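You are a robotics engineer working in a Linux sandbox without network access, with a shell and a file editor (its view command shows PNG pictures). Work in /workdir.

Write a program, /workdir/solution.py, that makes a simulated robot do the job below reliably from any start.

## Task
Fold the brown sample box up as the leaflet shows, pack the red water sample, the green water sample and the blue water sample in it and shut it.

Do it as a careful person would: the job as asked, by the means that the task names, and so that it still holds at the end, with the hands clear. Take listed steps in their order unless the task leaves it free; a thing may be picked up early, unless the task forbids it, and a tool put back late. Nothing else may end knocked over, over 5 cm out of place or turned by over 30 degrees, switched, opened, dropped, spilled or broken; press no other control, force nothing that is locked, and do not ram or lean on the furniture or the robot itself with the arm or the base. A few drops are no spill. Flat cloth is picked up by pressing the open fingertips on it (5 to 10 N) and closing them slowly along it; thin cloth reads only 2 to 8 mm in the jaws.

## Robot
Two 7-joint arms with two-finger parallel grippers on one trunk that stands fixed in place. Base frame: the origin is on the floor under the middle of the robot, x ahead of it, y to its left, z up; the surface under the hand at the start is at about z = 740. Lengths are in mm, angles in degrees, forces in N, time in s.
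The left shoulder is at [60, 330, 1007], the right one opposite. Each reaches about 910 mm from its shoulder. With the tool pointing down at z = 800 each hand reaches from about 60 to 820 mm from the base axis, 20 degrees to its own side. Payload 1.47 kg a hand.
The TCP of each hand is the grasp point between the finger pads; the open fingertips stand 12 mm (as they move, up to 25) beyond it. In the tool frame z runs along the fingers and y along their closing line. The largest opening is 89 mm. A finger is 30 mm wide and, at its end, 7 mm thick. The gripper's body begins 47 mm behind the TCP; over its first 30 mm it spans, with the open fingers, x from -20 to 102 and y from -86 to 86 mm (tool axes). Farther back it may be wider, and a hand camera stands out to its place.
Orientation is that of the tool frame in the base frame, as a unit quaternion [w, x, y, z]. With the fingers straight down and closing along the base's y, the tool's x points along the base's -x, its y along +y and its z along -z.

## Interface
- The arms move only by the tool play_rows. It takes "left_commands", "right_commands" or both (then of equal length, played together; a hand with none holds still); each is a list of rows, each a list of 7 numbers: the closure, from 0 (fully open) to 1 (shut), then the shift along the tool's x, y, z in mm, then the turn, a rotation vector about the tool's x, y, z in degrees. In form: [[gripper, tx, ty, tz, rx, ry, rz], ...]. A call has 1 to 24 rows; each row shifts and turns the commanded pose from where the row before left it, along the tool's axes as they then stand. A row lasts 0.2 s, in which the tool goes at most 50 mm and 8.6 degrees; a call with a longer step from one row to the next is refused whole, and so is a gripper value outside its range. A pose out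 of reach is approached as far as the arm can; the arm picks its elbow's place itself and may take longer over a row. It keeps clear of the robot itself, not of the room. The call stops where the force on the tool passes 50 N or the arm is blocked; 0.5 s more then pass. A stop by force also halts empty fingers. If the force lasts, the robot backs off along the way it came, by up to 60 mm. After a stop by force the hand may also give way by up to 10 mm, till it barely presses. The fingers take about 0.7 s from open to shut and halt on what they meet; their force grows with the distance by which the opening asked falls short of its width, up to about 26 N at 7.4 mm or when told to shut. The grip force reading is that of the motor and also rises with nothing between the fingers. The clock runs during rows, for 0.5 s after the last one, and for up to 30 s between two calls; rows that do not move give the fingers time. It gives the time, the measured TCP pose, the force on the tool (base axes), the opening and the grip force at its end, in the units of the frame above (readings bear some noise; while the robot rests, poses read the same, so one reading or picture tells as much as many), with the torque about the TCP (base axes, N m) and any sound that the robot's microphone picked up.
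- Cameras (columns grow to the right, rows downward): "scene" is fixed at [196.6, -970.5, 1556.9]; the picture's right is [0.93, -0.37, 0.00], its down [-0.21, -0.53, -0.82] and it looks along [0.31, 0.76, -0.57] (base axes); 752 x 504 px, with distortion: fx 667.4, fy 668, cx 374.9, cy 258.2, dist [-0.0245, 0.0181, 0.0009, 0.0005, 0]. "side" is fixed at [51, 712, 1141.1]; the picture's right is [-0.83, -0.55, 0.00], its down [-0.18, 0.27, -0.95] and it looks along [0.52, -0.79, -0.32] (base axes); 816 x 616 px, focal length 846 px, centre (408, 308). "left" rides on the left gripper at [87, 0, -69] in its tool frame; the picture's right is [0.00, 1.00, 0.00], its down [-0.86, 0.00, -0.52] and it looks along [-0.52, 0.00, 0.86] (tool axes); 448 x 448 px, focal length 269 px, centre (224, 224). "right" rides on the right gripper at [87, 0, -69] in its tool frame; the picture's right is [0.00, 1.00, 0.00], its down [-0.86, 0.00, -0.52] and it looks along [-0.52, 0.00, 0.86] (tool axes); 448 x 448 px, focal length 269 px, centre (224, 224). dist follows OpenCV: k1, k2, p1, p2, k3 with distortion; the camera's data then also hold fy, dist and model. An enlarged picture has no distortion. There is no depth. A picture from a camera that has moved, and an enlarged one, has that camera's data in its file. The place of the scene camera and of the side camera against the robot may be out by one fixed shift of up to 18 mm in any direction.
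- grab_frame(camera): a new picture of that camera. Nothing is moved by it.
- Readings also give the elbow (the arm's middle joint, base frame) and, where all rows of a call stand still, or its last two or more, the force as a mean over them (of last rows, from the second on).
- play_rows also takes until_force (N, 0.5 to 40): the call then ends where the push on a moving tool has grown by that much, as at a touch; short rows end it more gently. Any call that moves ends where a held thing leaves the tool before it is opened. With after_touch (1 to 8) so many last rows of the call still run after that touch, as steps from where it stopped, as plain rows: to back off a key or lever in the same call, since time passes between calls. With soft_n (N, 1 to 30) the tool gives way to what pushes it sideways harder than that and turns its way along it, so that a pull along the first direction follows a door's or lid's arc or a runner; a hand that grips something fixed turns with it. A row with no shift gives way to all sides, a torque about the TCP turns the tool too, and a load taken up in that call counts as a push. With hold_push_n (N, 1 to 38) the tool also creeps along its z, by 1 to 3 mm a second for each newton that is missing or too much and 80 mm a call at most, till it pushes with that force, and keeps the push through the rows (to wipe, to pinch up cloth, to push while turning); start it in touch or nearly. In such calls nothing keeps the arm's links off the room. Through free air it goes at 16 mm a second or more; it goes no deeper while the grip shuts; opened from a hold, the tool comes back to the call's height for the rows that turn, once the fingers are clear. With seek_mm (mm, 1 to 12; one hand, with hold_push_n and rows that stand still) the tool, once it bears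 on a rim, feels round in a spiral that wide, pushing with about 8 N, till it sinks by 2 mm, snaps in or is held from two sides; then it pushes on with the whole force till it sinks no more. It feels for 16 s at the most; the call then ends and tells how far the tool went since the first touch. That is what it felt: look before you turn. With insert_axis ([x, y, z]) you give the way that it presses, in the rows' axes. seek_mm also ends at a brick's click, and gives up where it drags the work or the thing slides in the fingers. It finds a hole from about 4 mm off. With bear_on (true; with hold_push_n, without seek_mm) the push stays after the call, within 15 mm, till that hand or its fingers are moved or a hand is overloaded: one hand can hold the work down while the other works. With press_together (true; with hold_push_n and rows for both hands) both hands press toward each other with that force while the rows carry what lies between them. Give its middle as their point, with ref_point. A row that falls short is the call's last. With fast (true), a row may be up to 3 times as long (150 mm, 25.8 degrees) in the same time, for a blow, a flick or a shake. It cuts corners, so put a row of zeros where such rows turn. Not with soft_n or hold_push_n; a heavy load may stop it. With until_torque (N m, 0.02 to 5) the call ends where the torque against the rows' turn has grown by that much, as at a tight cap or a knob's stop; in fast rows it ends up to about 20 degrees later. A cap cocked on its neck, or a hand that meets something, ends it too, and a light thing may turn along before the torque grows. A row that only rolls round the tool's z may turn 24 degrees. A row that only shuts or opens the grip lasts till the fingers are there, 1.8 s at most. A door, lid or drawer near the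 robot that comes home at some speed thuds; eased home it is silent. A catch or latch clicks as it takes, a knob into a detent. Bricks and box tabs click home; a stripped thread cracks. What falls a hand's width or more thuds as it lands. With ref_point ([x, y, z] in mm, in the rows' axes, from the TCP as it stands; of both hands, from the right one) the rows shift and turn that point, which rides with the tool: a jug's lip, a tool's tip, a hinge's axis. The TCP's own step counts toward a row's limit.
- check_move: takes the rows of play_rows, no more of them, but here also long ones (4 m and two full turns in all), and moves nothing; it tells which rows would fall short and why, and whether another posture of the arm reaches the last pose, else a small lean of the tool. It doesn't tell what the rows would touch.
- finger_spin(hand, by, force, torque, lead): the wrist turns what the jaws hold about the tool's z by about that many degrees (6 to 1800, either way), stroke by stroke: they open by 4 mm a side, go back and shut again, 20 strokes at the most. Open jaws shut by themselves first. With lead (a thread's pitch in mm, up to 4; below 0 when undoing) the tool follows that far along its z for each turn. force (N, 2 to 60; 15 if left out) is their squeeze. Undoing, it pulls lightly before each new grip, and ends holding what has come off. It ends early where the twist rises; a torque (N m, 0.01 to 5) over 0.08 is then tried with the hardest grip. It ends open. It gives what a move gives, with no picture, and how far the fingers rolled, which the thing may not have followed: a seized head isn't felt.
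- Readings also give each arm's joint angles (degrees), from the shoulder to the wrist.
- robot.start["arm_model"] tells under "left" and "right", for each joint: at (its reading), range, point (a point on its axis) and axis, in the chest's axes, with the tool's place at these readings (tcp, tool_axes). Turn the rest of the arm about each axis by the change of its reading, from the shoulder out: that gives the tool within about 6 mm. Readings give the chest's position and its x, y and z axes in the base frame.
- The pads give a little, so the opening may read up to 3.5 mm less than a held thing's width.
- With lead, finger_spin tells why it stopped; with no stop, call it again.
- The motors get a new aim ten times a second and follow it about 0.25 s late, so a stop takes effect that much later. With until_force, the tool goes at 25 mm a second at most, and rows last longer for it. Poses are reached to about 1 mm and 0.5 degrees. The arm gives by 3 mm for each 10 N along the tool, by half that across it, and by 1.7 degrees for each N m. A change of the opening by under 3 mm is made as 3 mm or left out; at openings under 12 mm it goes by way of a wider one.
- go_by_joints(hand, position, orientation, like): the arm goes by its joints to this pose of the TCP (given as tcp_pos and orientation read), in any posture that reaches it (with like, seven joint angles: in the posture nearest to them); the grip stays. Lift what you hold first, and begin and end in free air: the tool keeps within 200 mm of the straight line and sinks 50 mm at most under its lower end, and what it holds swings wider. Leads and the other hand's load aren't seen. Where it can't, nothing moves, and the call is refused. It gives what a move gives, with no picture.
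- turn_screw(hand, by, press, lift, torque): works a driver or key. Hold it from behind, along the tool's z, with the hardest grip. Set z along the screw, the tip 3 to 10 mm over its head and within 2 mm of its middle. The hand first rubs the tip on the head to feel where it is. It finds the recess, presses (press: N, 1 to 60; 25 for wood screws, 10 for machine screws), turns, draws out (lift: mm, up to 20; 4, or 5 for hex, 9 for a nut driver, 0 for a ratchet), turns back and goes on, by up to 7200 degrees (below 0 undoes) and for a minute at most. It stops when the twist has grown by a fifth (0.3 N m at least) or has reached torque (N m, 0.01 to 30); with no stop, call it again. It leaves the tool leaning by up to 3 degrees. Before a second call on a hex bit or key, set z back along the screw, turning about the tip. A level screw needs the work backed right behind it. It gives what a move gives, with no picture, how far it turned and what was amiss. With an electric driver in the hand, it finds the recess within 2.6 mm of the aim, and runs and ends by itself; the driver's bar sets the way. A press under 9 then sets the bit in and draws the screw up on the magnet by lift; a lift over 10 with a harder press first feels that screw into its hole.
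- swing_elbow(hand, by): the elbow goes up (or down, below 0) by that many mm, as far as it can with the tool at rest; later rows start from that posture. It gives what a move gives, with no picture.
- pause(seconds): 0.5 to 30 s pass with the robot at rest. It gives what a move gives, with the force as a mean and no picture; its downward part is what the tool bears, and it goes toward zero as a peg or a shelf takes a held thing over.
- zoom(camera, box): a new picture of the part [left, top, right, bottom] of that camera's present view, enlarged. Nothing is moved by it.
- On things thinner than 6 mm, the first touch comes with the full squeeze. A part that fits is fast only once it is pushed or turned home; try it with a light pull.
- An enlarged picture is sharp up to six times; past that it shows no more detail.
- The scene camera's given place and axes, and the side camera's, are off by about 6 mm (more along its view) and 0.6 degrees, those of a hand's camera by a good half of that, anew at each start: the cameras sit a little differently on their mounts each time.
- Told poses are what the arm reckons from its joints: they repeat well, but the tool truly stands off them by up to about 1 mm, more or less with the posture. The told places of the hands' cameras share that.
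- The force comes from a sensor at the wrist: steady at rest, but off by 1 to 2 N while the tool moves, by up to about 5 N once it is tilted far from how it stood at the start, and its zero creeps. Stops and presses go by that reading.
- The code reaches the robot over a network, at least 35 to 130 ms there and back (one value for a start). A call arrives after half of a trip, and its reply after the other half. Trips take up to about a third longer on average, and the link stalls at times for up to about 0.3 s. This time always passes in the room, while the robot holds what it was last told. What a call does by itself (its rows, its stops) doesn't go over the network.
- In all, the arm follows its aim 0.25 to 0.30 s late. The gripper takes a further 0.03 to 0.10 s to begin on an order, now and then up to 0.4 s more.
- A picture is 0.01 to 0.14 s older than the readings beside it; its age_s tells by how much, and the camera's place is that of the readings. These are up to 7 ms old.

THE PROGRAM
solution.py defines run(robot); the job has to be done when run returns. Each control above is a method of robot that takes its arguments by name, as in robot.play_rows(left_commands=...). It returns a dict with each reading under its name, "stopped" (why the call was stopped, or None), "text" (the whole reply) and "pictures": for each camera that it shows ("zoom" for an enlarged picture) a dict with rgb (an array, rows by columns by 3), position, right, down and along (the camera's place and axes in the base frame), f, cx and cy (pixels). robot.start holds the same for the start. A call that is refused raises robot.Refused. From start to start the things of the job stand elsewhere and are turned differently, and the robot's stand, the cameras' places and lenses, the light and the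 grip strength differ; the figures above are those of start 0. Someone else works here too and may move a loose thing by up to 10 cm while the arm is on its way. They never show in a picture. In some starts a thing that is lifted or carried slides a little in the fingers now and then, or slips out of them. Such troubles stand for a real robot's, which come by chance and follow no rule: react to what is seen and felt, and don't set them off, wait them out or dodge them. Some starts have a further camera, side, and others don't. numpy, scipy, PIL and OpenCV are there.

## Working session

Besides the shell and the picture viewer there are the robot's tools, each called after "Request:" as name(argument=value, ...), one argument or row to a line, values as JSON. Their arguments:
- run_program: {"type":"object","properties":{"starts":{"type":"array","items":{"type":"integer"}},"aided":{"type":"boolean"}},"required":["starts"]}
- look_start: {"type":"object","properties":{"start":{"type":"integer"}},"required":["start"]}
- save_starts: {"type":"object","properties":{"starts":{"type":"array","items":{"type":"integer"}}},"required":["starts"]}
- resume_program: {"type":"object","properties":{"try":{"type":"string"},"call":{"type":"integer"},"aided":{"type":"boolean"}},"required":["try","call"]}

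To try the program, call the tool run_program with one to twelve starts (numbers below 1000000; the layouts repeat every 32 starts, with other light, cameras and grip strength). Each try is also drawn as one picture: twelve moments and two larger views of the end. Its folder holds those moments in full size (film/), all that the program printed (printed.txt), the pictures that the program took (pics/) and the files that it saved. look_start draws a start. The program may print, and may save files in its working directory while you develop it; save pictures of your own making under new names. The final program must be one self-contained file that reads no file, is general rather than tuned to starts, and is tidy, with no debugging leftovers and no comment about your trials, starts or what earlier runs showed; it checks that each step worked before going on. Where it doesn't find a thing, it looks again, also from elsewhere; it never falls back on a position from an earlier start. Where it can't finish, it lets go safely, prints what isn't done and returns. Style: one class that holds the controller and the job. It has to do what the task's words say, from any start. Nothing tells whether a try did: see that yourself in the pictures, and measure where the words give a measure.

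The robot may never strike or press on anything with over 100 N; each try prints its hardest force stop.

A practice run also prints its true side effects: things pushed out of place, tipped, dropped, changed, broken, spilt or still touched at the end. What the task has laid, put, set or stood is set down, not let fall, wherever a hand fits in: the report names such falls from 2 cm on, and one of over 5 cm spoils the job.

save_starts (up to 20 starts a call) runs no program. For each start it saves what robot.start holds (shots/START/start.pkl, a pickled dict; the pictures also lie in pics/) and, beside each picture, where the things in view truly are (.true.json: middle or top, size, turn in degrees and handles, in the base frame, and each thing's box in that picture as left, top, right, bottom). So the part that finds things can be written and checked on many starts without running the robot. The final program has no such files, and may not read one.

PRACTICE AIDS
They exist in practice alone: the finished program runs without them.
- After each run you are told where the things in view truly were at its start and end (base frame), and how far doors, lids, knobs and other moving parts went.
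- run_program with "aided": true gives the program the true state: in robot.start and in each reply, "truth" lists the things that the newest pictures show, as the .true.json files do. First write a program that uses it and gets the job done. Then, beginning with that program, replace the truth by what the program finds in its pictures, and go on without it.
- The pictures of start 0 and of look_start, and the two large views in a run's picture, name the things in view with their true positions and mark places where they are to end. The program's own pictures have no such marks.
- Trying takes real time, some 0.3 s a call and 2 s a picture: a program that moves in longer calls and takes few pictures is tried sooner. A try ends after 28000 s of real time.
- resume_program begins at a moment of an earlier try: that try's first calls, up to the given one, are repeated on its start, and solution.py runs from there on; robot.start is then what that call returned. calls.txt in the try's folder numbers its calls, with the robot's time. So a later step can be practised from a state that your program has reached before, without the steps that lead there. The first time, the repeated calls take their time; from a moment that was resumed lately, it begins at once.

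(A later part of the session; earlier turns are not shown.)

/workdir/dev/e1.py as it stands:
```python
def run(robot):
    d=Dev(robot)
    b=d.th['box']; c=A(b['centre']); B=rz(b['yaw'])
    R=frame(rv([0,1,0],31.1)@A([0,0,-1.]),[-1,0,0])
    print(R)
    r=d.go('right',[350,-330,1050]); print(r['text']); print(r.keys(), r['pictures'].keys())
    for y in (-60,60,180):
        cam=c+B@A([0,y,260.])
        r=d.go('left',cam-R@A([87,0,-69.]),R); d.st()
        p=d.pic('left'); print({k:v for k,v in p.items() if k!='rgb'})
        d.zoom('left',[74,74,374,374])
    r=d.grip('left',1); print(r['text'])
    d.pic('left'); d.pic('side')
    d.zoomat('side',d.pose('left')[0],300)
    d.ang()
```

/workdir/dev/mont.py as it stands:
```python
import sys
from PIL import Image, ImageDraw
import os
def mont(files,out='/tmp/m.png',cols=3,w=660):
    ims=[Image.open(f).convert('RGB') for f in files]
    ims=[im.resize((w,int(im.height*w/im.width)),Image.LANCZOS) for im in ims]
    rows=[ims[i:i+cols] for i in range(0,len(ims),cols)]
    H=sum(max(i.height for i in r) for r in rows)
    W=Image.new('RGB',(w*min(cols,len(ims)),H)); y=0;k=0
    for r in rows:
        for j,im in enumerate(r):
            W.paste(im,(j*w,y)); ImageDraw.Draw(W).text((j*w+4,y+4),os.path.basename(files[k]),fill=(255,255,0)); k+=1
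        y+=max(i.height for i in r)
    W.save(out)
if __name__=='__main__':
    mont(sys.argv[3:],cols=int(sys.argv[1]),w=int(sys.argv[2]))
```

```bash
cd /workdir; cat src/00_head.py src/10_arms.py
```

```text
"""Folds the sample box, packs the three water samples and shuts it.

Box frame: origin on the table under the middle of the box's floor, x across the blank, y towards the lid, z up.
Lengths are in mm, angles in degrees, forces in N.
"""
import itertools

import cv2
import numpy as np
from scipy import ndimage, optimize
from scipy.spatial.transform import Rotation

HANDS = ("left", "right")
UP = np.array([0.0, 0.0, 1.0])
FULL_OPEN = 88.9
FINGER_HALF = 15.0
HOLD, BITE = 28.0, 5.5
GIVE_ACROSS, GIVE_ALONG = 0.53, 0.3  # mm that a fingertip yields per newton

CARD = 2.6
HALF_X, HALF_Y, WALL = 81.5, 66.5, 43.0
EAR_HINGE = 63.3
LID_HALF, LID_HINGE, FLAP_HINGE = 77.0, 109.6, 232.6
WING, FLAP = 35.0, 34.4


def blank_panels():
    """Each panel's parent, a point on its crease, the way from the crease to its edge, and its outline when flat."""
    def mirrored(half):
        return half + [(-x, y) for x, y in reversed(half)]

    panels = {
        "floor": (None, (0, 0), (1, 0), mirrored([(81.5, -66.5), (81.5, 66.5)])),
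        "front wall": ("floor", (0, -66.5), (0, -1), mirrored([(83, -109.6), (83, -66.5)])),
        "wall top": ("front wall", (0, -109.6), (0, -1), mirrored([(79, -116.5), (79, -109.6)])),
        "inner wall": ("wall top", (0, -116.5), (0, -1),
                       mirrored([(28, -158.5), (28, -161.3), (62, -161.3), (62, -158.5), (76, -158.5), (79, -116.5)])),
        "back wall": ("floor", (0, 66.5), (0, 1), mirrored([(81.5, 66.5), (81.5, 109.6)])),
        "lid": ("back wall", (0, 109.6), (0, 1), mirrored([(77, 109.6), (77, 232.6)])),
        "flap": ("lid", (0, 232.6), (0, 1), mirrored([(71, 232.6), (62, 267)])),
    }
    for name, s in (("left", -1), ("right", 1)):
        for part, parent, crease, out, outline in (
                ("side", "floor", (81.5, 0), (1, 0), [(81.5, -63.3), (124.5, -63.3), (124.5, 63.3), (81.5, 63.3)]),
                ("front ear", name + " side", (103, -63.3), (0, -1),
                 [(84.5, -119), (113, -119), (123, -100), (123, -63.3), (84.5, -63.3)]),
                ("back ear", name + " side", (103, 63.3), (0, 1),
                 [(84.5, 63.3), (123, 63.3), (123, 94), (113, 113), (84.5, 113)]),
                ("wing", "lid", (77, 186), (1, 0),
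                 [(77, 114), (87, 120), (97, 130), (107, 145), (112, 160), (112, 213), (77, 226)])):
            panels[f"{name} {part}"] = (parent, (s * crease[0], crease[1]), (s * out[0], out[1]),
                                        [(s * x, y) for x, y in outline[::s]])
    return panels


PANELS = blank_panels()


class Trouble(Exception):
    """A step that could not be completed."""


def vec(*values):
    return np.array(values, float)


def unit(v):
    return np.asarray(v, float) / np.linalg.norm(v)


def sin(angle):
    return np.sin(np.radians(angle))


def cos(angle):
    return np.cos(np.radians(angle))


def wrap(angle):
    return (angle + 180.0) % 360.0 - 180.0


def heading(v):
    return float(np.degrees(np.arctan2(v[1], v[0])))


def level(angle):
    return vec(cos(angle), sin(angle), 0.0)


def turn(rotvec):
    return Rotation.from_rotvec(rotvec, degrees=True).as_matrix()


def turn_of(matrix):
    return Rotation.from_matrix(matrix).as_rotvec(degrees=True)


def tool_axes(spin, lean=(0.0, 0.0, 0.0)):
    """Fingers down with the camera towards the heading `spin`, then the wrist leant along the level vector `lean`."""
    x = level(spin)
    return turn(np.cross(UP, lean)) @ np.column_stack([x, np.cross(-UP, x), -UP])


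def spin_and_lean(axes):
    side = np.cross(UP, -axes[:, 2])
    size = np.linalg.norm(side)
    tilt = side / size * np.degrees(np.arctan2(size, -axes[2, 2])) if size > 1e-9 else np.zeros(3)
    return heading(turn(-tilt) @ axes[:, 0]), np.cross(tilt, UP)


def tip_reach(opening):
    """How far the fingertips stand beyond the TCP: the fingers swing on 55 mm links."""
    return np.sqrt(55.0 ** 2 - (opening / 2 - 9.0) ** 2) - 30.0


def grip_pose(point, axes, opening, towards=None):
    """The pose that brings the middle between the tips to `point`, or the pad's end of the finger lying `towards`."""
    offset = axes[:, 2] * tip_reach(opening)
    if towards is not None:
        offset = offset + axes[:, 1] * np.sign(axes[:, 1] @ towards) * opening / 2
    return point - offset, axes, opening


def hand_balls(opening):
    """Balls (x, y, z, radius) in the tool frame that cover the hand."""
    half, tip = opening / 2, tip_reach(opening)
    balls = [(87, 0, -76, 21), (60, 0, -100, 10), (-50, 0, -112, 27), (0, 0, -66, 22), (0, 0, -135, 42),
             (0, 0, -170, 43), (0, 0, -210, 45), (0, 0, -250, 47)]
    for s in (-1, 1):
        balls += [(x, s * (half + 4), tip - 6, 6) for x in (-9, 0, 9)]
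        balls += [(x, s * (half + 7), tip - back, 8) for x in (-7, 7) for back in (16, 29)]
        balls += [(0, s * (half + 12), tip - 44, 14), (0, s * (half + 26), tip - 59, 13),
                  (0, s * (44 + 0.66 * half), -50 - 0.2 * half, 13), (0, s * 31, -68, 24), (0, s * 22, -102, 33)]
    return np.array(balls, float)


def gap_between(a, b):
    return float((np.linalg.norm(a[:, None, :3] - b[None, :, :3], axis=2) - a[:, None, 3] - b[None, :, 3]).min())


class BoxPacker:
    """The controller of both arms, and the job."""

    # ---- Arm control. A pose is (TCP, tool axes, opening). ----

    def init_arms(self):
        self.reading = self.robot.start
        self.aim = {hand: self.pose(hand) for hand in HANDS}
        self.chest = vec(*self.reading["chest position"]), np.array(self.reading["chest axes"], float).T
        self.bearing = set()

    def pose(self, hand):
        w, x, y, z = self.reading[hand + "_orientation"]
        return (vec(*self.reading[hand + "_tcp_pos"]), Rotation.from_quat([x, y, z, w]).as_matrix(),
                float(np.clip(self.reading[hand + "_grip_width"], 0.0, FULL_OPEN)))

    def force(self, hand):
        return vec(*self.reading[hand + "_ft_force"])

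    def joints(self, hand):
        return vec(*self.reading[hand + "_joint angles"])

    def resync(self, hand):
        self.aim[hand] = self.pose(hand)[:2] + (self.aim[hand][2],)

    def play(self, tracks, **options):
        """Plays one pose per row for each hand; returns why it was stopped, or None."""
        count = max(map(len, tracks.values()))
        for first in range(0, count, 24):
            commands = {}
            for hand, track in tracks.items():
                rows = []
                for pose in (list(track) + [track[-1]] * (count - len(track)))[first:first + 24]:
                    point, axes, _ = self.aim[hand]
                    closure = np.clip(1 - pose[2] / FULL_OPEN, 0, 1)
                    rows.append([float(v) for v in (closure, *(axes.T @ (pose[0] - point)), *turn_of(axes.T @ pose[1]))])
                    self.aim[hand] = pose
                commands[hand + "_commands"] = rows
            self.reading = self.robot.play_rows(**commands, **options)
            if self.reading["stopped"]:
                for hand in tracks:
                    self.resync(hand)
                return self.reading["stopped"]
        return None

    @staticmethod
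    def between(start, goals, step=45.0, degrees=8.0):
        """Rows along straight lines from `start` through the goals."""
        track = []
        for goal in goals:
            shift, rotation = goal[0] - start[0], turn_of(start[1].T @ goal[1])
            count = int(np.ceil(max(np.linalg.norm(shift) / step, np.linalg.norm(rotation) / degrees, 1)))
            for k in np.arange(1, count + 1) / count:
                track.append((start[0] + k * shift, start[1] @ turn(k * rotation), start[2] + k * (goal[2] - start[2])))
            start = goal
        return track

    def move(self, hand, goals, step=45.0, **options):
        return self.play({hand: self.between(self.aim[hand], goals, step)}, **options)

    def shifted(self, hand, shift):
        point, axes, opening = self.aim[hand]
        return point + shift, axes, opening

    def set_opening(self, hand, opening):
        self.play({hand: [self.aim[hand][:2] + (opening,)]})

    def wait(self, seconds):
        self.reading = self.robot.pause(seconds=seconds)

    def touch(self, hand, shift, force=3.0, step=2.0):
        """Moves by up to `shift` until something is felt; tells whether it was."""
        before, way = self.force(hand), unit(shift)
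        if self.move(hand, [self.shifted(hand, shift)], step, until_force=force) is None:
            return False
        give = GIVE_ALONG if abs(way[2]) > 0.7 else GIVE_ACROSS
        self.aim[hand] = self.shifted(hand, way * give * max(0.0, (before - self.force(hand)) @ way))
        return True

    def bear_down(self, hand, force):
        """Presses straight down from just above a surface and keeps pressing."""
        down = [float(v) for v in -self.aim[hand][1][2]]
        for _ in range(3):
            self.play({hand: [self.aim[hand]] * 5}, hold_push_n=force, bear_on=True, insert_axis=down)
            self.resync(hand)
            self.aim[hand] = self.shifted(hand, -UP * GIVE_ALONG * self.force(hand)[2])
            self.bearing.add(hand)
            if self.force(hand)[2] > 0.7 * force:
                return
        raise Trouble("the holding hand finds nothing to press on")

    def settle(self, hands):
        """In free air the readings show the true commanded pose; tells whether that is where it was meant to be."""
        there = True
        for hand in hands:
            (point, axes, _), (aim, aim_axes, _) = self.pose(hand), self.aim[hand]
            if np.linalg.norm(point - aim) > 1.5 or np.linalg.norm(turn_of(axes.T @ aim_axes)) > 0.8:
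                self.resync(hand)
                there = False
        return there

    # ---- Kinematics, for choosing how to hold the hands. ----

    def forward(self, hand, joints):
        """TCP, tool axes, joint points and joint axes for a batch of joint angles."""
        model = self.model[hand]
        count = len(joints)
        rotation, shift = np.tile(self.chest[1], (count, 1, 1)), np.tile(self.chest[0], (count, 1))
        points, axes = [], []
        for k in range(7):
            point, axis = vec(*model["point"][k]), unit(model["axis"][k])
            points.append(rotation @ point + shift)
            axes.append(rotation @ axis)
            rotation = rotation @ turn(np.outer(joints[:, k] - model["at"][k], axis))
            shift = points[-1] - rotation @ point
        return (rotation @ vec(*model["tcp"]) + shift, rotation @ np.array(model["tool_axes"]).T,
                np.stack(points, 1), np.stack(axes, 1))

    def inverse(self, hand, poses):
        """Elbow-up joint angles for each pose, the joint points, and a margin that is negative out of reach."""
        goal, goal_axes = np.array([p[0] for p in poses]), np.array([p[1] for p in poses])
        model = self.model[hand]
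        shoulder = self.chest[0] + self.chest[1] @ model["point"][0]
        sense = np.sign(model["axis"][0][2])
        wrist = goal - 247.0 * goal_axes[:, :, 2] - shoulder
        bearing = np.degrees(np.arctan2(wrist[:, 1], wrist[:, 0]))
        joints = np.tile(vec(0, 10, 0, 110, 0, 60, 0), (len(poses), 1))
        joints[:, 0] = sense * bearing
        seed_axes = self.forward(hand, joints)[1]
        roll = np.einsum("nij,ni->nj", seed_axes, goal_axes[:, :, 0])
        joints[:, 6] = sense * np.degrees(np.arctan2(roll[:, 1], roll[:, 0]))
        free = [0, 1, 3, 4, 5, 6]
        for _ in range(18):
            tcp, axes, points, joint_axes = self.forward(hand, joints)
            error = np.hstack([goal - tcp, 200 * np.radians(turn_of(goal_axes @ axes.transpose(0, 2, 1)))])
            jacobian = np.concatenate([np.cross(joint_axes, tcp[:, None] - points), 200 * joint_axes], 2)[:, free]
            normal = jacobian @ jacobian.transpose(0, 2, 1) + 100.0 * np.eye(6)
            change = np.degrees(np.linalg.solve(normal, jacobian @ error[:, :, None])[:, :, 0])
            joints[:, free] += change / np.maximum(1, np.abs(change).max(1, keepdims=True) / 25)
        joints[:, 6] = wrap(joints[:, 6])
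        limits = np.array(model["range"])
        margin = np.minimum(joints - limits[:, 0], limits[:, 1] - joints).min(1)
        margin = np.minimum(margin, 636.0 - np.linalg.norm(points[:, 5] - points[:, 1], axis=1))
        miss = np.linalg.norm(error, axis=1)
        return joints, points, np.where(miss > 3, -10 - miss, margin)

    @staticmethod
    def arm_balls(pose, points=None):
        """Balls in the base frame that cover the hand and, given the joint points, the forearm."""
        balls = hand_balls(pose[2])
        balls[:, :3] = balls[:, :3] @ pose[1].T + pose[0]
        if points is None:
            return balls
        forearm = [(*(points[5] + k * (points[3] - points[5])), 55.0) for k in np.linspace(0, 1, 6)]
        return np.vstack([balls, forearm])

    def rate(self, hand, options, obstacles=None):
        """For each option (a list of poses): its margin to the joints' limits and to obstacles, and the balls swept."""
        joints, points, margins = self.inverse(hand, [pose for option in options for pose in option])
        rated, first = [], 0
        for option in options:
            part = slice(first, first + len(option))
            first += len(option)
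            margin = margins[part].min() if np.ptp(joints[part, 6]) < 200 else -10.0
            balls = np.vstack([self.arm_balls(pose, p) for pose, p in zip(option, points[part])])
            margin = min(margin, self.room_gap(balls))
            if obstacles is not None and margin > 0:
                margin = min(margin, 4 * gap_between(balls, obstacles))
            rated.append((margin, balls))
        return rated

    def effort(self, hand, pose):
        """A small cost for turning the wrist from where it is."""
        return 0.02 * abs(self.inverse(hand, [pose])[0][0, 6] - self.joints(hand)[6])

    def choose_pair(self, work_options, hold_options, obstacles=None):
        """The best (margin, working hand, index of its option, holding hand, index of its option)."""
        best = (-np.inf,)
        for worker, holder in (HANDS, HANDS[::-1]):
            works = self.rate(worker, work_options)
            if max(margin for margin, _ in works) <= 0:
                continue
            holds = self.rate(holder, hold_options, obstacles)
            efforts = 0.02 * np.abs(self.inverse(holder, [o[0] for o in hold_options])[0][:, 6] - self.joints(holder)[6])
            for i, (work_margin, work_balls) in enumerate(works):
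                if work_margin <= 0:
                    continue
                effort = self.effort(worker, work_options[i][0])
                for j, (hold_margin, hold_balls) in enumerate(holds):
                    bonus = -effort - efforts[j]
                    margin = min(work_margin, hold_margin, 30.0)
                    if margin > 0 and margin + bonus > best[0]:
                        margin = min(margin, gap_between(work_balls, hold_balls))
                        if margin > 0 and margin + bonus > best[0]:
                            best = (margin + bonus, worker, i, holder, j)
        return best if len(best) > 1 else None

    # ---- Travel through free air. ----

    def raised(self, pose, height):
        """The pose lifted until no part of the hand is lower than `height` over the table."""
        balls = self.arm_balls(pose)
        lift = self.table + height - (balls[:, 2] - balls[:, 3]).min()
        return pose[0] + UP * max(lift, 0.0), pose[1], pose[2]

    def flight(self, hand, stops, step, degrees):
        """Rows through the stops, the wrist turning the way round that its last joint allows."""
        rolls = self.inverse(hand, stops)[0][:, 6]
        rolls[0] += 360 * np.round((self.joints(hand)[6] - rolls[0]) / 360)
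        sense = -np.sign(self.model[hand]["axis"][0][2])
        track = []
        for a, b, roll in zip(stops, stops[1:], np.diff(rolls)):
            (spin, lean), (end_spin, end_lean) = spin_and_lean(a[1]), spin_and_lean(b[1])
            change = sense * roll + wrap(end_spin - spin - sense * roll)
            rotation = abs(change) + np.linalg.norm(end_lean - lean)
            count = int(np.ceil(max(np.linalg.norm(b[0] - a[0]) / step, rotation / degrees, 1)))
            for k in np.arange(1, count + 1) / count:
                track.append((a[0] + k * (b[0] - a[0]), tool_axes(spin + k * change, lean + k * (end_lean - lean)), b[2]))
        return track

    def rest_pose(self, hand, like=None):
        side = 1 if hand == "left" else -1
        like = like or self.aim[hand]
        point = vec(370, side * 250, self.table + 230)
        bearing = heading(point - vec(60, side * 330, 0))
        spin = bearing + np.clip(wrap(spin_and_lean(like[1])[0] - bearing), -140, 140)
        return point, tool_axes(spin), like[2]

    def lift_off(self, hands, height):
        """Lifts the hands straight up."""
        tracks = {}
        for hand in hands:
            goal = self.raised(self.aim[hand], height)
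            if goal[0][2] > self.aim[hand][0][2] + 1:
                ease = [self.shifted(hand, 12 * UP)] if hand in self.bearing else []
                tracks[hand] = self.between(self.aim[hand], ease + [goal])
        if tracks:
            self.play(tracks)
            self.bearing -= set(tracks)
            self.settle(tracks)

    def travel(self, goals, height=75.0, gentle=False):
        """Brings the hands over their goals, at least `height` above the table all the way."""
        self.lift_off(goals, height)
        goals = {hand: self.raised(goal, height) for hand, goal in goals.items()}
        step, degrees = (35.0, 8.0) if gentle else (60.0, 17.0)
        for _ in range(3):
            ways = {}
            for hand in HANDS:
                start = self.aim[hand]
                if hand in goals:
                    goal = goals[hand]
                    detour = self.rest_pose(hand, goal)
                    aside = detour[0], start[1], start[2]
                    routes = [[start, goal], [start, detour, goal], [start, aside, detour, goal]]
                    ways[hand] = [self.flight(hand, route, step, degrees) for route in routes]
                    ways[hand] = [[self.raised(pose, height) for pose in way] for way in ways[hand]]
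                    ways[hand] += [[start] * delay + way for way in ways[hand] for delay in (4, 10)]
                else:
                    ways[hand] = [[start]]
            best = None
            for left, right in sorted(itertools.product(ways["left"], ways["right"]), key=lambda p: max(map(len, p))):
                gap = self.flight_gap(left, right)
                if best is None or gap > best[0] + 1:
                    best = gap, {"left": left, "right": right}
                if gap > 15:
                    break
            self.play({hand: best[1][hand] for hand in goals}, **({} if gentle else {"fast": True}))
            if self.settle(goals):
                return
        raise Trouble("a hand does not get to its place")

    def flight_gap(self, left, right):
        gap = np.inf
        for k in range(max(len(left), len(right))):
            a, b = (self.arm_balls(track[min(k, len(track) - 1)]) for track in (left, right))
            gap = min(gap, gap_between(a, b), self.room_gap(a), self.room_gap(b))
        return gap
```

```bash
cd /workdir; cat src/30_fold.py dev/devsub.py; cat exp/e1.py; cat last.sh
```

```text
    # ---- The box as it stands. ----

    def at(self, x, y, z=0.0):
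        """A point of the box frame in the base frame."""
        return vec(*self.centre, self.table) + self.way(x, y, z)

    def way(self, x, y, z=0.0):
        return x * level(self.yaw) + y * level(self.yaw + 90) + z * UP

    def folded(self, name, points, angles=None):
        """Where points of a panel of the flat blank are now, in the base frame."""
        angles = {**self.angles, **(angles or {})}
        points = np.column_stack([points, np.zeros(len(points))])
        while PANELS[name][0]:
            parent, crease, out, _ = PANELS[name]
            pivot = vec(*crease, 0)
            points = (points - pivot) @ turn(np.cross(vec(*out, 0), UP) * angles.get(name, 0.0)).T + pivot
            name = parent
        return self.at(0, 0, CARD / 2) + points @ np.array([self.way(1, 0), self.way(0, 1), UP])

    def box_balls(self):
        """Small balls along the edges of the panels that stand off the table."""
        points = []
        for name, (_, _, _, outline) in PANELS.items():
            corners = self.folded(name, outline)
            for a, b in zip(corners, np.roll(corners, -1, axis=0)):
                points += list(np.linspace(a, b, int(np.linalg.norm(b - a) / 8) + 1, endpoint=False))
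        return np.array([(*p, 2.0) for p in points if p[2] > self.table + 10] + [(0, 0, 0, 0)])

    # ---- Folding: one hand bears on the blank while the other works. ----

    def hold_options(self, points, away):
        """Poses of the shut hand just over the given points of the blank, leaning `away` more or less."""
        options = []
        for point, lean, camera in itertools.product(points, (0, 15, 30), (0, 90, 180, 270)):
            axes = tool_axes(heading(away) + camera, lean * away)
            corner = (FINGER_HALF if camera % 180 == 0 else 7.0) * (cos(lean) * away - sin(lean) * UP) * (lean > 0)
            options.append([grip_pose(point + (CARD + 4.0) * UP - corner, axes, 0.0)])
        return options

    def begin_pair(self, work_options, hold_options, force=HOLD):
        """Brings one hand to bear on the blank and the other over its work; returns the latter and its option."""
        choice = self.choose_pair(work_options, hold_options, self.box_balls())
        if choice is None:
            raise Trouble("the hands cannot both reach this part of the box")
        margin, worker, i, holder, j = choice
        self.log("pair", round(margin), worker, i, holder, j)
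        self.travel({worker: work_options[i][0], holder: hold_options[j][0]})
        self.move(holder, [hold_options[j][0]])
        self.bear_down(holder, force)
        self.drift = (self.pose(holder)[0] - hold_options[j][0][0]) * [1, 1, 0]
        self.centre = self.centre + self.drift[:2]
        self.log("drift", self.drift)
        self.move(worker, [work_options[i][0]])
        return worker, i

    def pusher(self, hinge, out, camera):
        """Poses of the shut hand that put the lower corner of its fingers' narrow side at (u, z) from a crease."""
        axes = tool_axes(heading(out) + camera, -0.5 * out)
        return lambda u, z: grip_pose(hinge + (u + FINGER_HALF) * out + z * UP, axes, 0.0)

    def feel_table(self, hand, pose, u):
        """Touches the table; returns its height in terms of `pose`. The card may overhang the table's edge."""
        if self.touch(hand, -9 * UP, 2.0):
            return self.pose(hand)[0][2] - pose(0, 0)[0][2]
        self.move(hand, [pose(u, -1.0)])
        return -1.0

    def feel_edge(self, hand, pose, out, u, z):
        """Pushes in against an edge that is expected at `u`; returns where it is."""
        free = self.force(hand)
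        for depth in (4.0, 7.0, 10.0, 13.0):
            self.move(hand, [pose(u - depth, z)], 3.0)
            self.st(hand, "bite")
            if (self.force(hand) - free) @ out > 4.0:
                return (self.pose(hand)[0] - pose(0, 0)[0]) @ out
        raise Trouble("the edge of the card is not felt")

    @staticmethod
    def lift_arc(pose, crease, floor, reach, start, end):
        """Rows that carry an edge round by friction, pressing towards its crease."""
        def rise(theta):
            return (reach - 0.3 * BITE) * sin(theta) - reach * sin(start) + 0.06 * min(theta - start, 15)

        return [pose(crease + (reach - BITE) * cos(theta), floor + rise(theta)) for theta in np.arange(start, end + 1, 5.0)]

    def raise_panel(self, hinge, out, reach, angle, hold_points, dwell=0.0, first=30.0):
        """Takes a flat panel by its edge and bends it over to `angle`."""
        rho = 0.6 * reach
        pushers = [self.pusher(hinge, out, camera) for camera in (0, 180)]
        options = [[pose(reach + 9, 6), pose(rho * cos(angle), 10)] for pose in pushers]
        hand, index = self.begin_pair(options, self.hold_options(hold_points, -out))
        pose = pushers[index]
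        floor = self.feel_table(hand, pose, reach + 9)
        edge = self.feel_edge(hand, pose, out, reach + self.drift @ out, floor - 0.3)
        crease = edge - reach
        self.log("floor", floor, "crease", crease, "drift", self.drift @ out)
        self.step_play(hand, self.lift_arc(pose, crease, floor - 0.3, reach, 0, first))
        self.move(hand, [pose(edge + 5, floor + 14), pose(edge + 5, floor + 3), pose(edge + 4, floor + 1)], 6.0)
        self.peek(hand, "rest")
        track = self.lift_arc(pose, crease, floor + 1, reach, 6.0, 61.0)
        self.step_play(hand, self.between(self.aim[hand], track[:1], 3.0) + track[1:])
        top = floor + 0.7 * reach
        over = [pose(crease + 2.5, top - 4)]
        if angle > 90:
            over = [pose(crease + rho * cos(t) - 2.0 * sin(t), min(top, floor + CARD / 2 + rho * sin(t) + 0.3 * cos(t)))
                    for t in np.linspace(90, angle, 6)]
        self.step_play(hand, self.between(self.aim[hand], over, 5.0))
        if dwell:
            self.wait(dwell)
        self.move(hand, over[::-1] + [pose(crease + (0.5 if angle > 90 else 0.9) * reach, top - 4)], 12.0)
        self.lift_off(HANDS, 75.0)
        return hand

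    def fold_side(self, s):
        name = "right side" if s > 0 else "left side"
        hand = self.raise_panel(self.at(s * HALF_X, 0), self.way(s, 0), WALL, 143.0,
                                [self.at(-s * x, 0) for x in (60, 45, 30)], dwell=15.0)
        self.angles[name] = 83.0
        return hand

    def fold_ear(self, s, t, angle=170.0):
        """Sweeps the ear at the corner (s, t) round its crease until it nearly lies on the side."""
        side = "right" if s > 0 else "left"
        slope = 1 / np.tan(np.radians(self.angles[side + " side"]))
        tip = 10.0
        inward, onward = self.way(-s, 0), self.way(0, t)

        def pose(psi, axes, clear=0.0):
            hinge = self.at(s * (HALF_X + (tip - CARD / 2) * slope + clear), t * EAR_HINGE, tip)
            along, normal = cos(psi) * onward + sin(psi) * inward, sin(psi) * onward - cos(psi) * inward
            corner = sum(size * axis * np.tanh(8 * axis @ normal) for size, axis in ((FINGER_HALF, axes[:, 0]), (7.0, axes[:, 1])))
            return grip_pose(hinge + np.interp(psi, [0, 120, 160], [30, 30, 38]) * along + CARD / 2 * normal + corner, axes, 0.0)

        frames = [tool_axes(self.yaw + camera) for camera in (0, 180)]
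        options = [[pose(0, axes, 16 + 35 * slope), pose(90, axes), pose(angle, axes)] for axes in frames]
        holds = self.hold_options([self.at(0, y) for y in (140, 180, 220)], self.way(0, 1))
        if t > 0:
            holds += self.hold_options([self.at(0, -35)], self.way(0, -1))
        hand, index = self.begin_pair(options, holds, 15.0)
        track = self.between(self.aim[hand], [pose(psi, frames[index]) for psi in np.linspace(0, angle, 14)], 9.0)
        self.step_play(hand, track)
        self.move(hand, [pose(psi, frames[index]) for psi in np.linspace(angle, 70, 6)], 15.0)
        self.lift_off(HANDS, 60.0)
        self.angles[f"{side} {'back' if t > 0 else 'front'} ear"] = 87.0
        return hand

    def crease_wall_top(self):
        hand = self.raise_panel(self.at(0, -109.6), self.way(0, -1), 48.9, 160.0, [self.at(0, y) for y in (30, 60, 90)], 3.0, 40.0)
        self.angles.update({"wall top": 85.0, "inner wall": 6.0})
        return hand

    def raise_front(self):
        hand = self.raise_panel(self.at(0, -HALF_Y), self.way(0, -1), 44.4, 90.0, [self.at(0, y) for y in (60, 90, 120)], 3.0)
        self.angles["front wall"] = 48.0
        return hand

    def close_front(self):
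        """Stands the front wall up with one pad, then rolls the inner wall down over the ears with the other."""
        out = self.way(0, -1)

        def jaws(camera):
            def pose(u, z, lean=0.0, opening=FULL_OPEN):
                return grip_pose(self.at(0, -HALF_Y - u, z), tool_axes(self.yaw + camera, lean * out), opening, out)
            return pose

        poses = [jaws(camera) for camera in (0, 180)]
        options = [[pose(42, 22, 20), pose(2, 33, 30), pose(2, 24, 0, 10)] for pose in poses]
        hand, index = self.begin_pair(options, self.hold_options([self.at(0, y) for y in (120, 150, 180)], -out))
        pose = poses[index]
        stops = [(42, 22, 20, FULL_OPEN), (20, 24, 25, FULL_OPEN), (1.5, 33, 30, FULL_OPEN), (1.5, 33, 30, 45), (1.5, 29, 15, 36),
                 (1.5, 24, 0, 27), (1.5, 22, 0, 16), (1.5, 22, 0, 6)]
        for a, b in zip(np.array(stops), np.array(stops[1:])):
            count = int(np.ceil(np.max(np.abs(b - a) / [4, 4, 4, 5])))
            self.step_play(hand, [pose(*(a + k / count * (b - a))) for k in range(1, count + 1)])
        self.play({hand: [pose(5, 22, 0, 18)] * 2})
        self.lift_off(HANDS, 60.0)
        self.angles.update({"front wall": 90.0, "wall top": 90.0, "inner wall": 90.0, "left side": 90.0, "right side": 90.0})
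        return hand


np.set_printoptions(precision=1, suppress=True, linewidth=200)
MODEL = __MODEL__
SHORT = {'left side':'Ls','right side':'Rs','left front ear':'Lf','right front ear':'Rf','left back ear':'Lb','right back ear':'Rb','front wall':'A','wall top':'B','inner wall':'C','back wall':'D','lid':'L','left lid wing':'Lw','right lid wing':'Rw','lid flap':'F'}


class Dev(BoxPacker):
    def __init__(self, robot):
        self.robot = robot
        self.model = robot.start.get("arm_model", MODEL)
        self.table = 740.0
        self.th, self.fresh, self.angles = {}, [], {}
        start = robot.start
        if "left_tcp_pos" not in start:
            robot.start = robot.pause(seconds=0.5)
        self.init_arms()
        robot.start = start
        for h in HANDS:
            w = self.aim[h][2]
            self.aim[h] = self.aim[h][:2] + (0.0 if w < 2 else FULL_OPEN if w > 87 else w,)
        self.note(robot.start)
        if "box" not in self.th:
            self.peek("scene")
        self.angles = {k: v["now"] for k, v in self.th.items() if "now" in v}

    def room_gap(self, balls):
        return 100.0

    def log(self, *a):
        print(f"[{self.reading['time_s']:.0f}]", *a)

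    def note(self, r):
        t = r.get("truth")
        if t:
            if isinstance(t, dict):
                t = t.get("things", [])
            self.fresh = [x["name"].replace("brown sample box", "").strip() or "box" for x in t]
            self.th.update(zip(self.fresh, t))
            if "box" in self.fresh:
                self.centre, self.yaw = vec(*self.th["box"]["centre"][:2]), self.th["box"]["yaw"]

    def show(self, tag=""):
        b = self.th["box"]
        self.log(tag, "box", b["centre"], b["yaw"], b.get("tilt"),  " ".join(f"{SHORT[k]}={self.th[k]['now']:.0f}" for k in SHORT if k in self.fresh and abs(self.th[k]["now"]) > 0.5))

    def peek(self, cam="scene", tag="", keep=True):
        old = getattr(self, "centre", None), getattr(self, "yaw", None)
        r = self.robot.grab_frame(camera=cam)
        self.note(r)
        self.show(tag)
        if keep and old[0] is not None:
            self.centre, self.yaw = old
        return r["pictures"][cam]

    def zoomat(self, cam, P, size, tag=""):
        if not hasattr(self, "cams"):
            self.cams = dict(self.robot.start.get("pictures") or {})
        if cam not in self.cams:
            self.cams[cam] = self.robot.grab_frame(camera=cam)["pictures"][cam]
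        c = self.cams[cam]
        d = P - np.array(c["position"]); z = d @ c["along"]
        u = c["cx"] + c["f"] * (d @ c["right"]) / z; v = c["cy"] + c["f"] * (d @ c["down"]) / z
        H, W = c["rgb"].shape[:2]; w = size * c["f"] / z / 2; hh = w * H / W
        old = self.centre, self.yaw
        r = self.robot.zoom(camera=cam, box=[int(x) for x in (max(0, u - w), max(0, v - hh), min(W, u + w), min(H, v + hh))])
        self.note(r)
        self.show(tag)
        self.centre, self.yaw = old

    def st(self, hand, tag=""):
        p = self.pose(hand)
        f = self.force(hand)
        R = np.array([self.way(1, 0), self.way(0, 1), UP])
        self.log(tag, hand[0], "p", R @ (p[0] - self.at(0, 0)), "e", R @ (p[0] - self.aim[hand][0]), "F", R @ f, "w", round(p[2], 1), round(self.aim[hand][2], 1), "g", self.reading[hand + "_gripper_force"], )

    def play(self, tracks, **o):
        stop = super().play(tracks, **o)
        if stop and "as much as was asked" not in stop:
            self.log("STOP", stop[:110])
        for l in self.reading["text"].split("\n"):
            if any(w in l.lower() for w in ("sound", "click", "heard", "thud")):
                self.log("SOUND", l)
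        return stop

    def step_play(self, hand, track, n=None, **o):
        n = n or getattr(self, "chunk", 99)
        for k in range(0, len(track), n):
            stop = self.play({hand: track[k:k + n]}, **o)
            self.st(hand, f"row{k + n}")
            if getattr(self, "peeking", False):
                self.peek(hand)
            if stop:
                return stop
def run(robot):
    d = Dev(robot)
    d.show()
    for s in (1, -1):
        d.peek(d.fold_side(s), "free", keep=False)
    for t in (-1, 1):
        for s in (1, -1):
            d.peek(d.fold_ear(s, t), "free", keep=False)
    d.peeking = True
    d.peek(d.crease_wall_top(), "free", keep=False)
    d.peek(d.raise_front(), "free", keep=False)
    d.peek(d.close_front(), "free", keep=False)
    d.travel({h: d.rest_pose(h) for h in HANDS})
    d.zoomat("scene", d.at(0, 0, 20), 400)
#!/bin/bash
# montage of the pictures of the last run
d=$(ls -d runs/* | sort | tail -1); echo $d
python3 dev/mont.py ${1:-3} ${2:-600} $(ls $d/pics/*.png | grep -v /000_ | grep "${3:-.}" | tail -${4:-12})
```

View /workdir/start0/pics/000_scene.png

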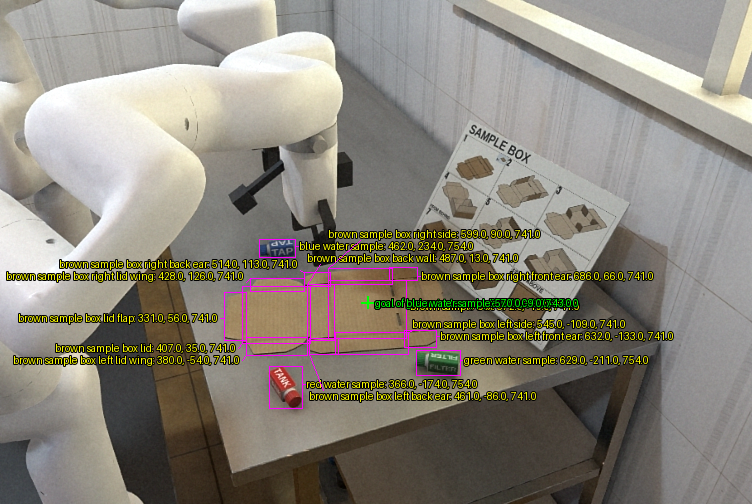

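```bash
cd /workdir; ls runs; ls runs/024_start3 runs/023_start3; cat runs/023_start3/printed.txt | cut -c1-200 | head -150; ls pics; cat shots/3/pics/*scene*.true.json | head -c 5000
```

```text
003_start6
004_start3
005_start3
006_start3
007_start3
008_start3
009_start3
011_start3
011_start35
011_start67
012_start35
012_start67
013_start67
014_start67
015_start3
016_start3
017_start3
018_start3
019_start3
020_start3
021_start3
022_start3
023_start3
024_start3
runs/023_start3:
calls.txt
film
film.png
pics
printed.txt
solution.py

runs/024_start3:
calls.txt
film
film.png
pics
printed.txt
solution.py
[0]  box [411.0, -29.0, 741.0] -90.0 0 
[0] pair 23 right 1 left 8
[7] drift [ 0.6 -0.5 -0. ]
[11] bite r p [138.5  -0.5  24.5] e [3.2 0.1 0.2] F [ 5.6 -1.5  5.6] w 0.0 0.0 g 21.9
[11] floor 0.3422838296712598 crease -0.28830611807579487 drift 0.5389388757344875
[13] row99 r p [128.7  -0.5  44.9] e [ 0.7  0.1 -1. ] F [0.  0.2 0. ] w 0.0 0.0 g 23.0
[15] rest box [412.0, -29.0, 741.0] -90.0 0 
[18] row99 r p [114.7  -0.4  57.4] e [ 1.   0.2 -0.8] F [ 0.2  0.1 -0.5] w 0.0 0.0 g 22.3
[21] row99 r p [75.  -0.2 39.7] e [ 1.3  0.4 -1.5] F [0.  0.1 0. ] w 0.0 0.0 g 22.9
[40] free box [412.0, -29.0, 742.0] -90.0 0 
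[40] pair 25 left 0 right 20
[47] drift [ 0.7 -0.1 -0. ]
[51] bite l p [-138.8   -0.6   24.6] e [-3.5  0.1  0.5] F [-7.4 -1.2  3.5] w 0.0 0.0 g 21.6
[51] floor 0.14228382967121433 crease -0.588306118075792 drift -0.06106112426550685
[53] row99 l p [-128.2   -0.2   44.8] e [ 0.1  0.5 -0.9] F [-0.1 -0.1  0.2] w 0.0 0.0 g 22.8
[55] rest box [413.0, -29.0, 741.0] -90.0 0 Ls=3
[59] row99 l p [-118.5   -0.1   60.5] e [-4.5  0.6  2.5] F [-10.2  -3.    9.6] w 0.0 0.0 g 21.9
[61] row99 l p [-78.2   0.2  43.4] e [-4.2  0.9  2.4] F [-9.9 -3.5  8.9] w 0.0 0.0 g 22.1
[80] free box [414.0, -30.0, 741.0] -90.0 0 Ls=84 Lf=-1 Lb=-1
[80] pair 20 right 0 left 13
[86] drift [ 1.6 -0.6 -0. ]
[91] row99 r p [ 60.2 -32.4  34.1] e [ 0.5 -0.1 -0.2] F [ 0.   0.2 -0.3] w 0.0 0.0 g 22.6
[94] free box [415.0, -30.0, 742.0] -90.0 0 Lb=-1
[94] pair 28 left 1 right 3
[101] drift [ 2.3  0.  -0. ]
[107] row99 l p [-59.4 -32.7  34.5] e [ 0.3 -0.4  0.2] F [0.7 0.1 0.2] w 0.0 0.0 g 23.3
[110] free box [417.0, -31.0, 742.0] -90.0 0 Ls=79 Lf=88 Lb=-1
[110] pair 27 right 0 left 45
[117] drift [ 0.5 -0.9 -0. ]
[123] row99 r p [59.1 32.8 35.5] e [-0.6  0.5  1.2] F [-0.3  0.3 -0.3] w 0.0 0.0 g 22.8
[126] free box [418.0, -32.0, 742.0] -90.0 0 Ls=79 Lf=88
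[126] pair 26 left 0 right 47
[133] drift [ 1.9  0.2 -0. ]
[138] row99 l p [-59.2  31.6  34.8] e [ 0.5 -0.7  0.5] F [ 0.5 -0.1  0. ] w 0.0 0.0 g 22.6
[142] free box [418.0, -31.0, 741.0] -90.0 0 Ls=79 Lf=88 Lb=86
[142] pair 29 left 0 right 32
[150] drift [ 2.8  1.3 -0. ]
[156] bite l p [   0.4 -171.6   23.8] e [-0.9 -2.3  0.8] F [-0.4 -5.2  0.7] w 0.0 0.0 g 21.4
[156] floor -1.0 crease -4.488306118075819 drift -2.7610611242654954
[158] row99 l p [   0.6 -161.8   54.9] e [-0.7 -5.9  0.7] F [ -0.9 -10.2   2.3] w 0.0 0.0 g 21.8
[158]  box [424.0, -29.0, 741.0] -89.0 0 Ls=79 Lf=88 Lb=86 Rb=1 A=8 B=12 C=12
[160] rest box [424.0, -29.0, 741.0] -89.0 0 Ls=79 Lf=88 Lb=86 Rb=1 B=1 C=1
[164] row99 l p [   1.1 -147.    63.5] e [-0.2 -3.3  2.1] F [-0.5 -6.3  3.6] w 0.0 0.0 g 22.2
[164]  box [425.0, -30.0, 741.0] -89.0 0 Ls=79 Lf=88 Lb=86 Rb=1 B=44 C=15
[168] row99 l p [  1.5 -95.3  36.6] e [ 0.2 -0.9  2.3] F [ 0.2 -3.2  3.1] w 0.0 0.0 g 21.8
[168]  box [425.0, -30.0, 741.0] -89.0 0 Ls=79 Lf=98 Lb=86 Rb=1 B=152 C=10
[175] free box [423.0, -30.0, 742.0] -89.0 0 Ls=79 Lf=88 Lb=86 Rb=1 B=87 C=3
[175] pair 30 left 0 right 20
[179] drift [ 2.6  1.4 -0. ]
[185] bite l p [   1.3 -124.8   24.7] e [-0.1 -3.1  0.5] F [-1.2 -7.5  4.3] w 0.0 0.0 g 22.2
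[185] floor 0.24228382967123707 crease -3.4720129570902643 drift -2.59945198941839
[187] row99 l p [   1.3 -120.5   44.9] e [-0.1 -6.4 -1.6] F [ -0.3 -11.9   1. ] w 0.0 0.0 g 22.3
[187]  box [429.0, -28.0, 747.0] -89.0 5 Ls=79 Lf=88 Lb=86 Rb=4 A=7 B=91 C=3 D=5
[189] rest box [429.0, -28.0, 741.0] -89.0 0 Ls=79 Lf=88 Lb=86 Rb=1 A=1 B=87 C=3
[193] row99 l p [   1.1 -103.6   58.7] e [-0.3 -4.3 -0.4] F [-1.4 -8.2  4.2] w 0.0 0.0 g 21.6
[193]  box [431.0, -28.0, 741.0] -89.0 0 Ls=79 Lf=88 Lb=86 Rb=1 A=51 B=90 C=3
[194] row99 l p [  2.4 -81.7  67.4] e [ 1.   1.2 15.8] F [-11.3  -9.4  34.4] w 0.0 0.0 g 21.8
[194]  box [432.0, -29.0, 741.0] -88.0 0 Ls=80 Lf=106 Lb=86 Rb=1 A=82 B=79 C=2
[201] free box [429.0, -31.0, 742.0] -88.0 0 Ls=80 Lf=88 Lb=85 Rb=1 A=41 B=82 C=2
[201] pair 29 right 1 left 26
[209] drift [ 2.6 -3.  -0. ]
[212] row99 r p [  0.7 -51.5  53.5] e [ 0.7 -0.2 -0.2] F [ 0.2 -1.2 -0.1] w 88.9 88.9 g 0.7
[212]  box [432.0, -33.0, 742.0] -88.0 0 Ls=80 Lf=88 A=55 B=82 C=2
[214] row99 r p [  0.3 -37.3  65.3] e [ 0.3 -1.8 -0.4] F [ 1.2 -3.9  0.1] w 88.9 88.9 g 0.5
[214]  box [433.0, -33.0, 744.0] -88.0 2 Ls=80 Lf=100 A=80 B=79 C=2 D=2
[217] STOP stopped in row 9 (right hand): the held thing left the tool; the commanded pose is now the measured one
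[217] row99 r p [  1.  -61.1  65. ] e [0. 0. 0.] F [ 0.4 -1.3  0.1] w 44.1 45.0 g 0.4
[217]  box [435.0, -33.0, 744.0] -88.0 2 Ls=87 Lf=93 A=80 B=88 C=3 D=2
[219] row99 r p [  0.1 -56.4  58.6] e [0.1 0.4 1.5] F [ 1.9 -2.3  3.1] w 36.0 36.0 g 1.7
[219]  box [434.0, -33.0, 741.0] -88.0 0 Ls=91 Lf=97 A=86 B=96 C=8
[221] STOP stopped in row 4 (right hand): the held thing left the tool; the commanded pose is now the measured one
[221] row99 r p [ -0.8 -52.9  52.6] e [0. 0. 0.] F [0.7 0.2 0.3] w 27.6 27.0 g 2.9
[221]  box [435.0, -33.0, 742.0] -88.0 0 Ls=92 Lf=92 A=88 B=99 C=33
[223] row99 r p [ -1.2 -57.7  50.4] e [-1.2  2.3  3.4] F [0.  1.1 5.8] w 17.1 16.0 g 3.5
[223]  box [435.0, -33.0, 741.0] -88.0 0 Ls=92 Lf=90 A=89 B=99 C=57
[224] row99 r p [ -0.9 -58.7  50.5] e [-0.9  6.3  3.8] F [-0.6 10.6  1.6] w 16.8 6.0 g 22.9
[224]  box [435.0, -33.0, 742.0] -88.0 0 Ls=92 Lf=90 A=88 B=99 C=59 D=-1 L=1
[227] free box [432.0, -33.0, 742.0] -88.0 0 Ls=86 Lf=87 Rf=1 A=51 B=85 C=28 D=-1 L=1
[232]  box [432.0, -33.0, 742.0] -88.0 0 Ls=86 Lf=87 Rf=1 Lb=85 Rb=1 A=51 B=85 C=28 D=-1
{"time_s": 0.0, "things": [{"name": "brown sample box", "centre": [411.0, -29.0, 741.0], "size": [163.0, 133.0, 3.0], "yaw": -90.0, "tilt": 0, "foot_top_z": [740.0, 743.0], "box": [399, 306, 501, 392]}, {"name": "red water sample", "centre": [525.0, -215.0, 754.0], "size": [75.0, 28.0, 28.0], "yaw": 37.0, "tilt": 0, "foot_top_z": [740.0, 768.0], "box": [393, 248, 435, 272]}, {"name": "brown sample box inside", "top": [412.0, -29.0, 743.0], "size": [136.0, 96.0], "yaw": -90.0}, {"name": "green water sample", "centre": [722.0, -172.0, 754.0], "size": [75.0, 28.0, 28.0], "yaw": 161.0, "tilt": 0, "foot_top_z": [740.0, 768.0], "box": [289, 241, 327, 268]}, {"name": "blue water sample", "centre": [650.0, 210.0, 754.0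], "size": [75.0, 28.0, 28.0], "yaw": 4.0, "tilt": 0, "foot_top_z": [740.0, 768.0], "box": [222, 401, 279, 434]}, {"name": "brown sample box right side", "centre": [411.0, -132.0, 741.0], "moves": "turns", "axis": [-1.0, 0.0, 0.0], "pivot": [411.0, -110.0, 741.0], "now": 0.0, "shut_open": [90.0, 0.0], "box": [426, 291, 503, 321]}, {"name": "brown sample box right back ear", "centre": [498.0, -132.0, 741.0], "handles": [[516.0, -127.0, 741.0]], "moves": "turns", "axis": [0.0, -1.0, 0.0], "pivot": [474.0, -132.0, 741.0], "now": 0.0, "shut_open": [90.0, 0.0], "box": [399, 288, 431, 306]}, {"name": "brown sample box right front ear", "centre": [320.0, -132.0, 741.0], "handles": [[300.0, -127.0, 741.0]], "moves": "turns", "axis": [0.0, 1.0, 0.0], "pivot": [348.0, -132.0, 741.0], "now": -0.0, "shut_open": [90.0, 0.0], "box": [499, 306, 534, 327]}, {"name": "brown sample box left side", "centre": [411.0, 74.0, 741.0], "moves": "turns", "axis": [1.0, 0.0, 0.0], "pivot": [411.0, 53.0, 741.0], "now": 0.0, "shut_open": [90.0, 0.0], "box": [392, 371, 484, 413]}, {"name": "brown sample box left front ear", "centre": [320.0, 74.0, 741.0], "handles": [[300.0, 65.0, 741.0]], "moves": "turns", "axis": [0.0, 1.0, 0.0], "pivot": [348.0, 75.0, 741.0], "now": -0.0, "shut_open": [90.0, 0.0], "box": [478, 392, 521, 418]}, {"name": "brown sample box right lid wing", "centre": [585.0, -122.0, 741.0], "handles": [[594.0, -133.0, 741.0]], "moves": "turns", "axis": [-1.0, 0.0, 0.0], "pivot": [582.0, -106.0, 741.0], "now": 0.0, "shut_open": [90.0, 0.0], "box": [338, 279, 397, 301]}, {"name": "brown sample box left back ear", "centre": [498.0, 74.0, 741.0], "handles": [[516.0, 65.0, 741.0]], "moves": "turns", "axis": [0.0, -1.0, 0.0], "pivot": [474.0, 75.0, 741.0], "now": 0.0, "shut_open": [90.0, 0.0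], "box": [363, 365, 401, 392]}, {"name": "brown sample box front wall", "centre": [322.0, -29.0, 741.0], "moves": "turns", "axis": [0.0, 1.0, 0.0], "pivot": [344.0, -29.0, 741.0], "now": -0.0, "shut_open": [90.0, 0.0], "box": [485, 320, 527, 399]}, {"name": "brown sample box back wall", "centre": [499.0, -29.0, 741.0], "moves": "turns", "axis": [0.0, -1.0, 0.0], "pivot": [477.0, -29.0, 741.0], "now": -0.0, "shut_open": [90.0, 0.0], "box": [372, 301, 425, 372]}, {"name": "brown sample box wall top", "centre": [298.0, -29.0, 741.0], "moves": "turns", "axis": [0.0, 1.0, 0.0], "pivot": [301.0, -29.0, 741.0], "now": -0.0, "shut_open": [90.0, 0.0], "box": [515, 327, 531, 398]}, {"name": "brown sample box inner wall", "centre": [273.0, -29.0, 741.0], "handles": [[260.0, -29.0, 741.0]], "moves": "turns", "axis": [0.0, 1.0, 0.0], "pivot": [294.0, -29.0, 741.0], "now": -0.0, "shut_open": [90.0, 0.0], "box": [519, 328, 557, 403]}]}
```

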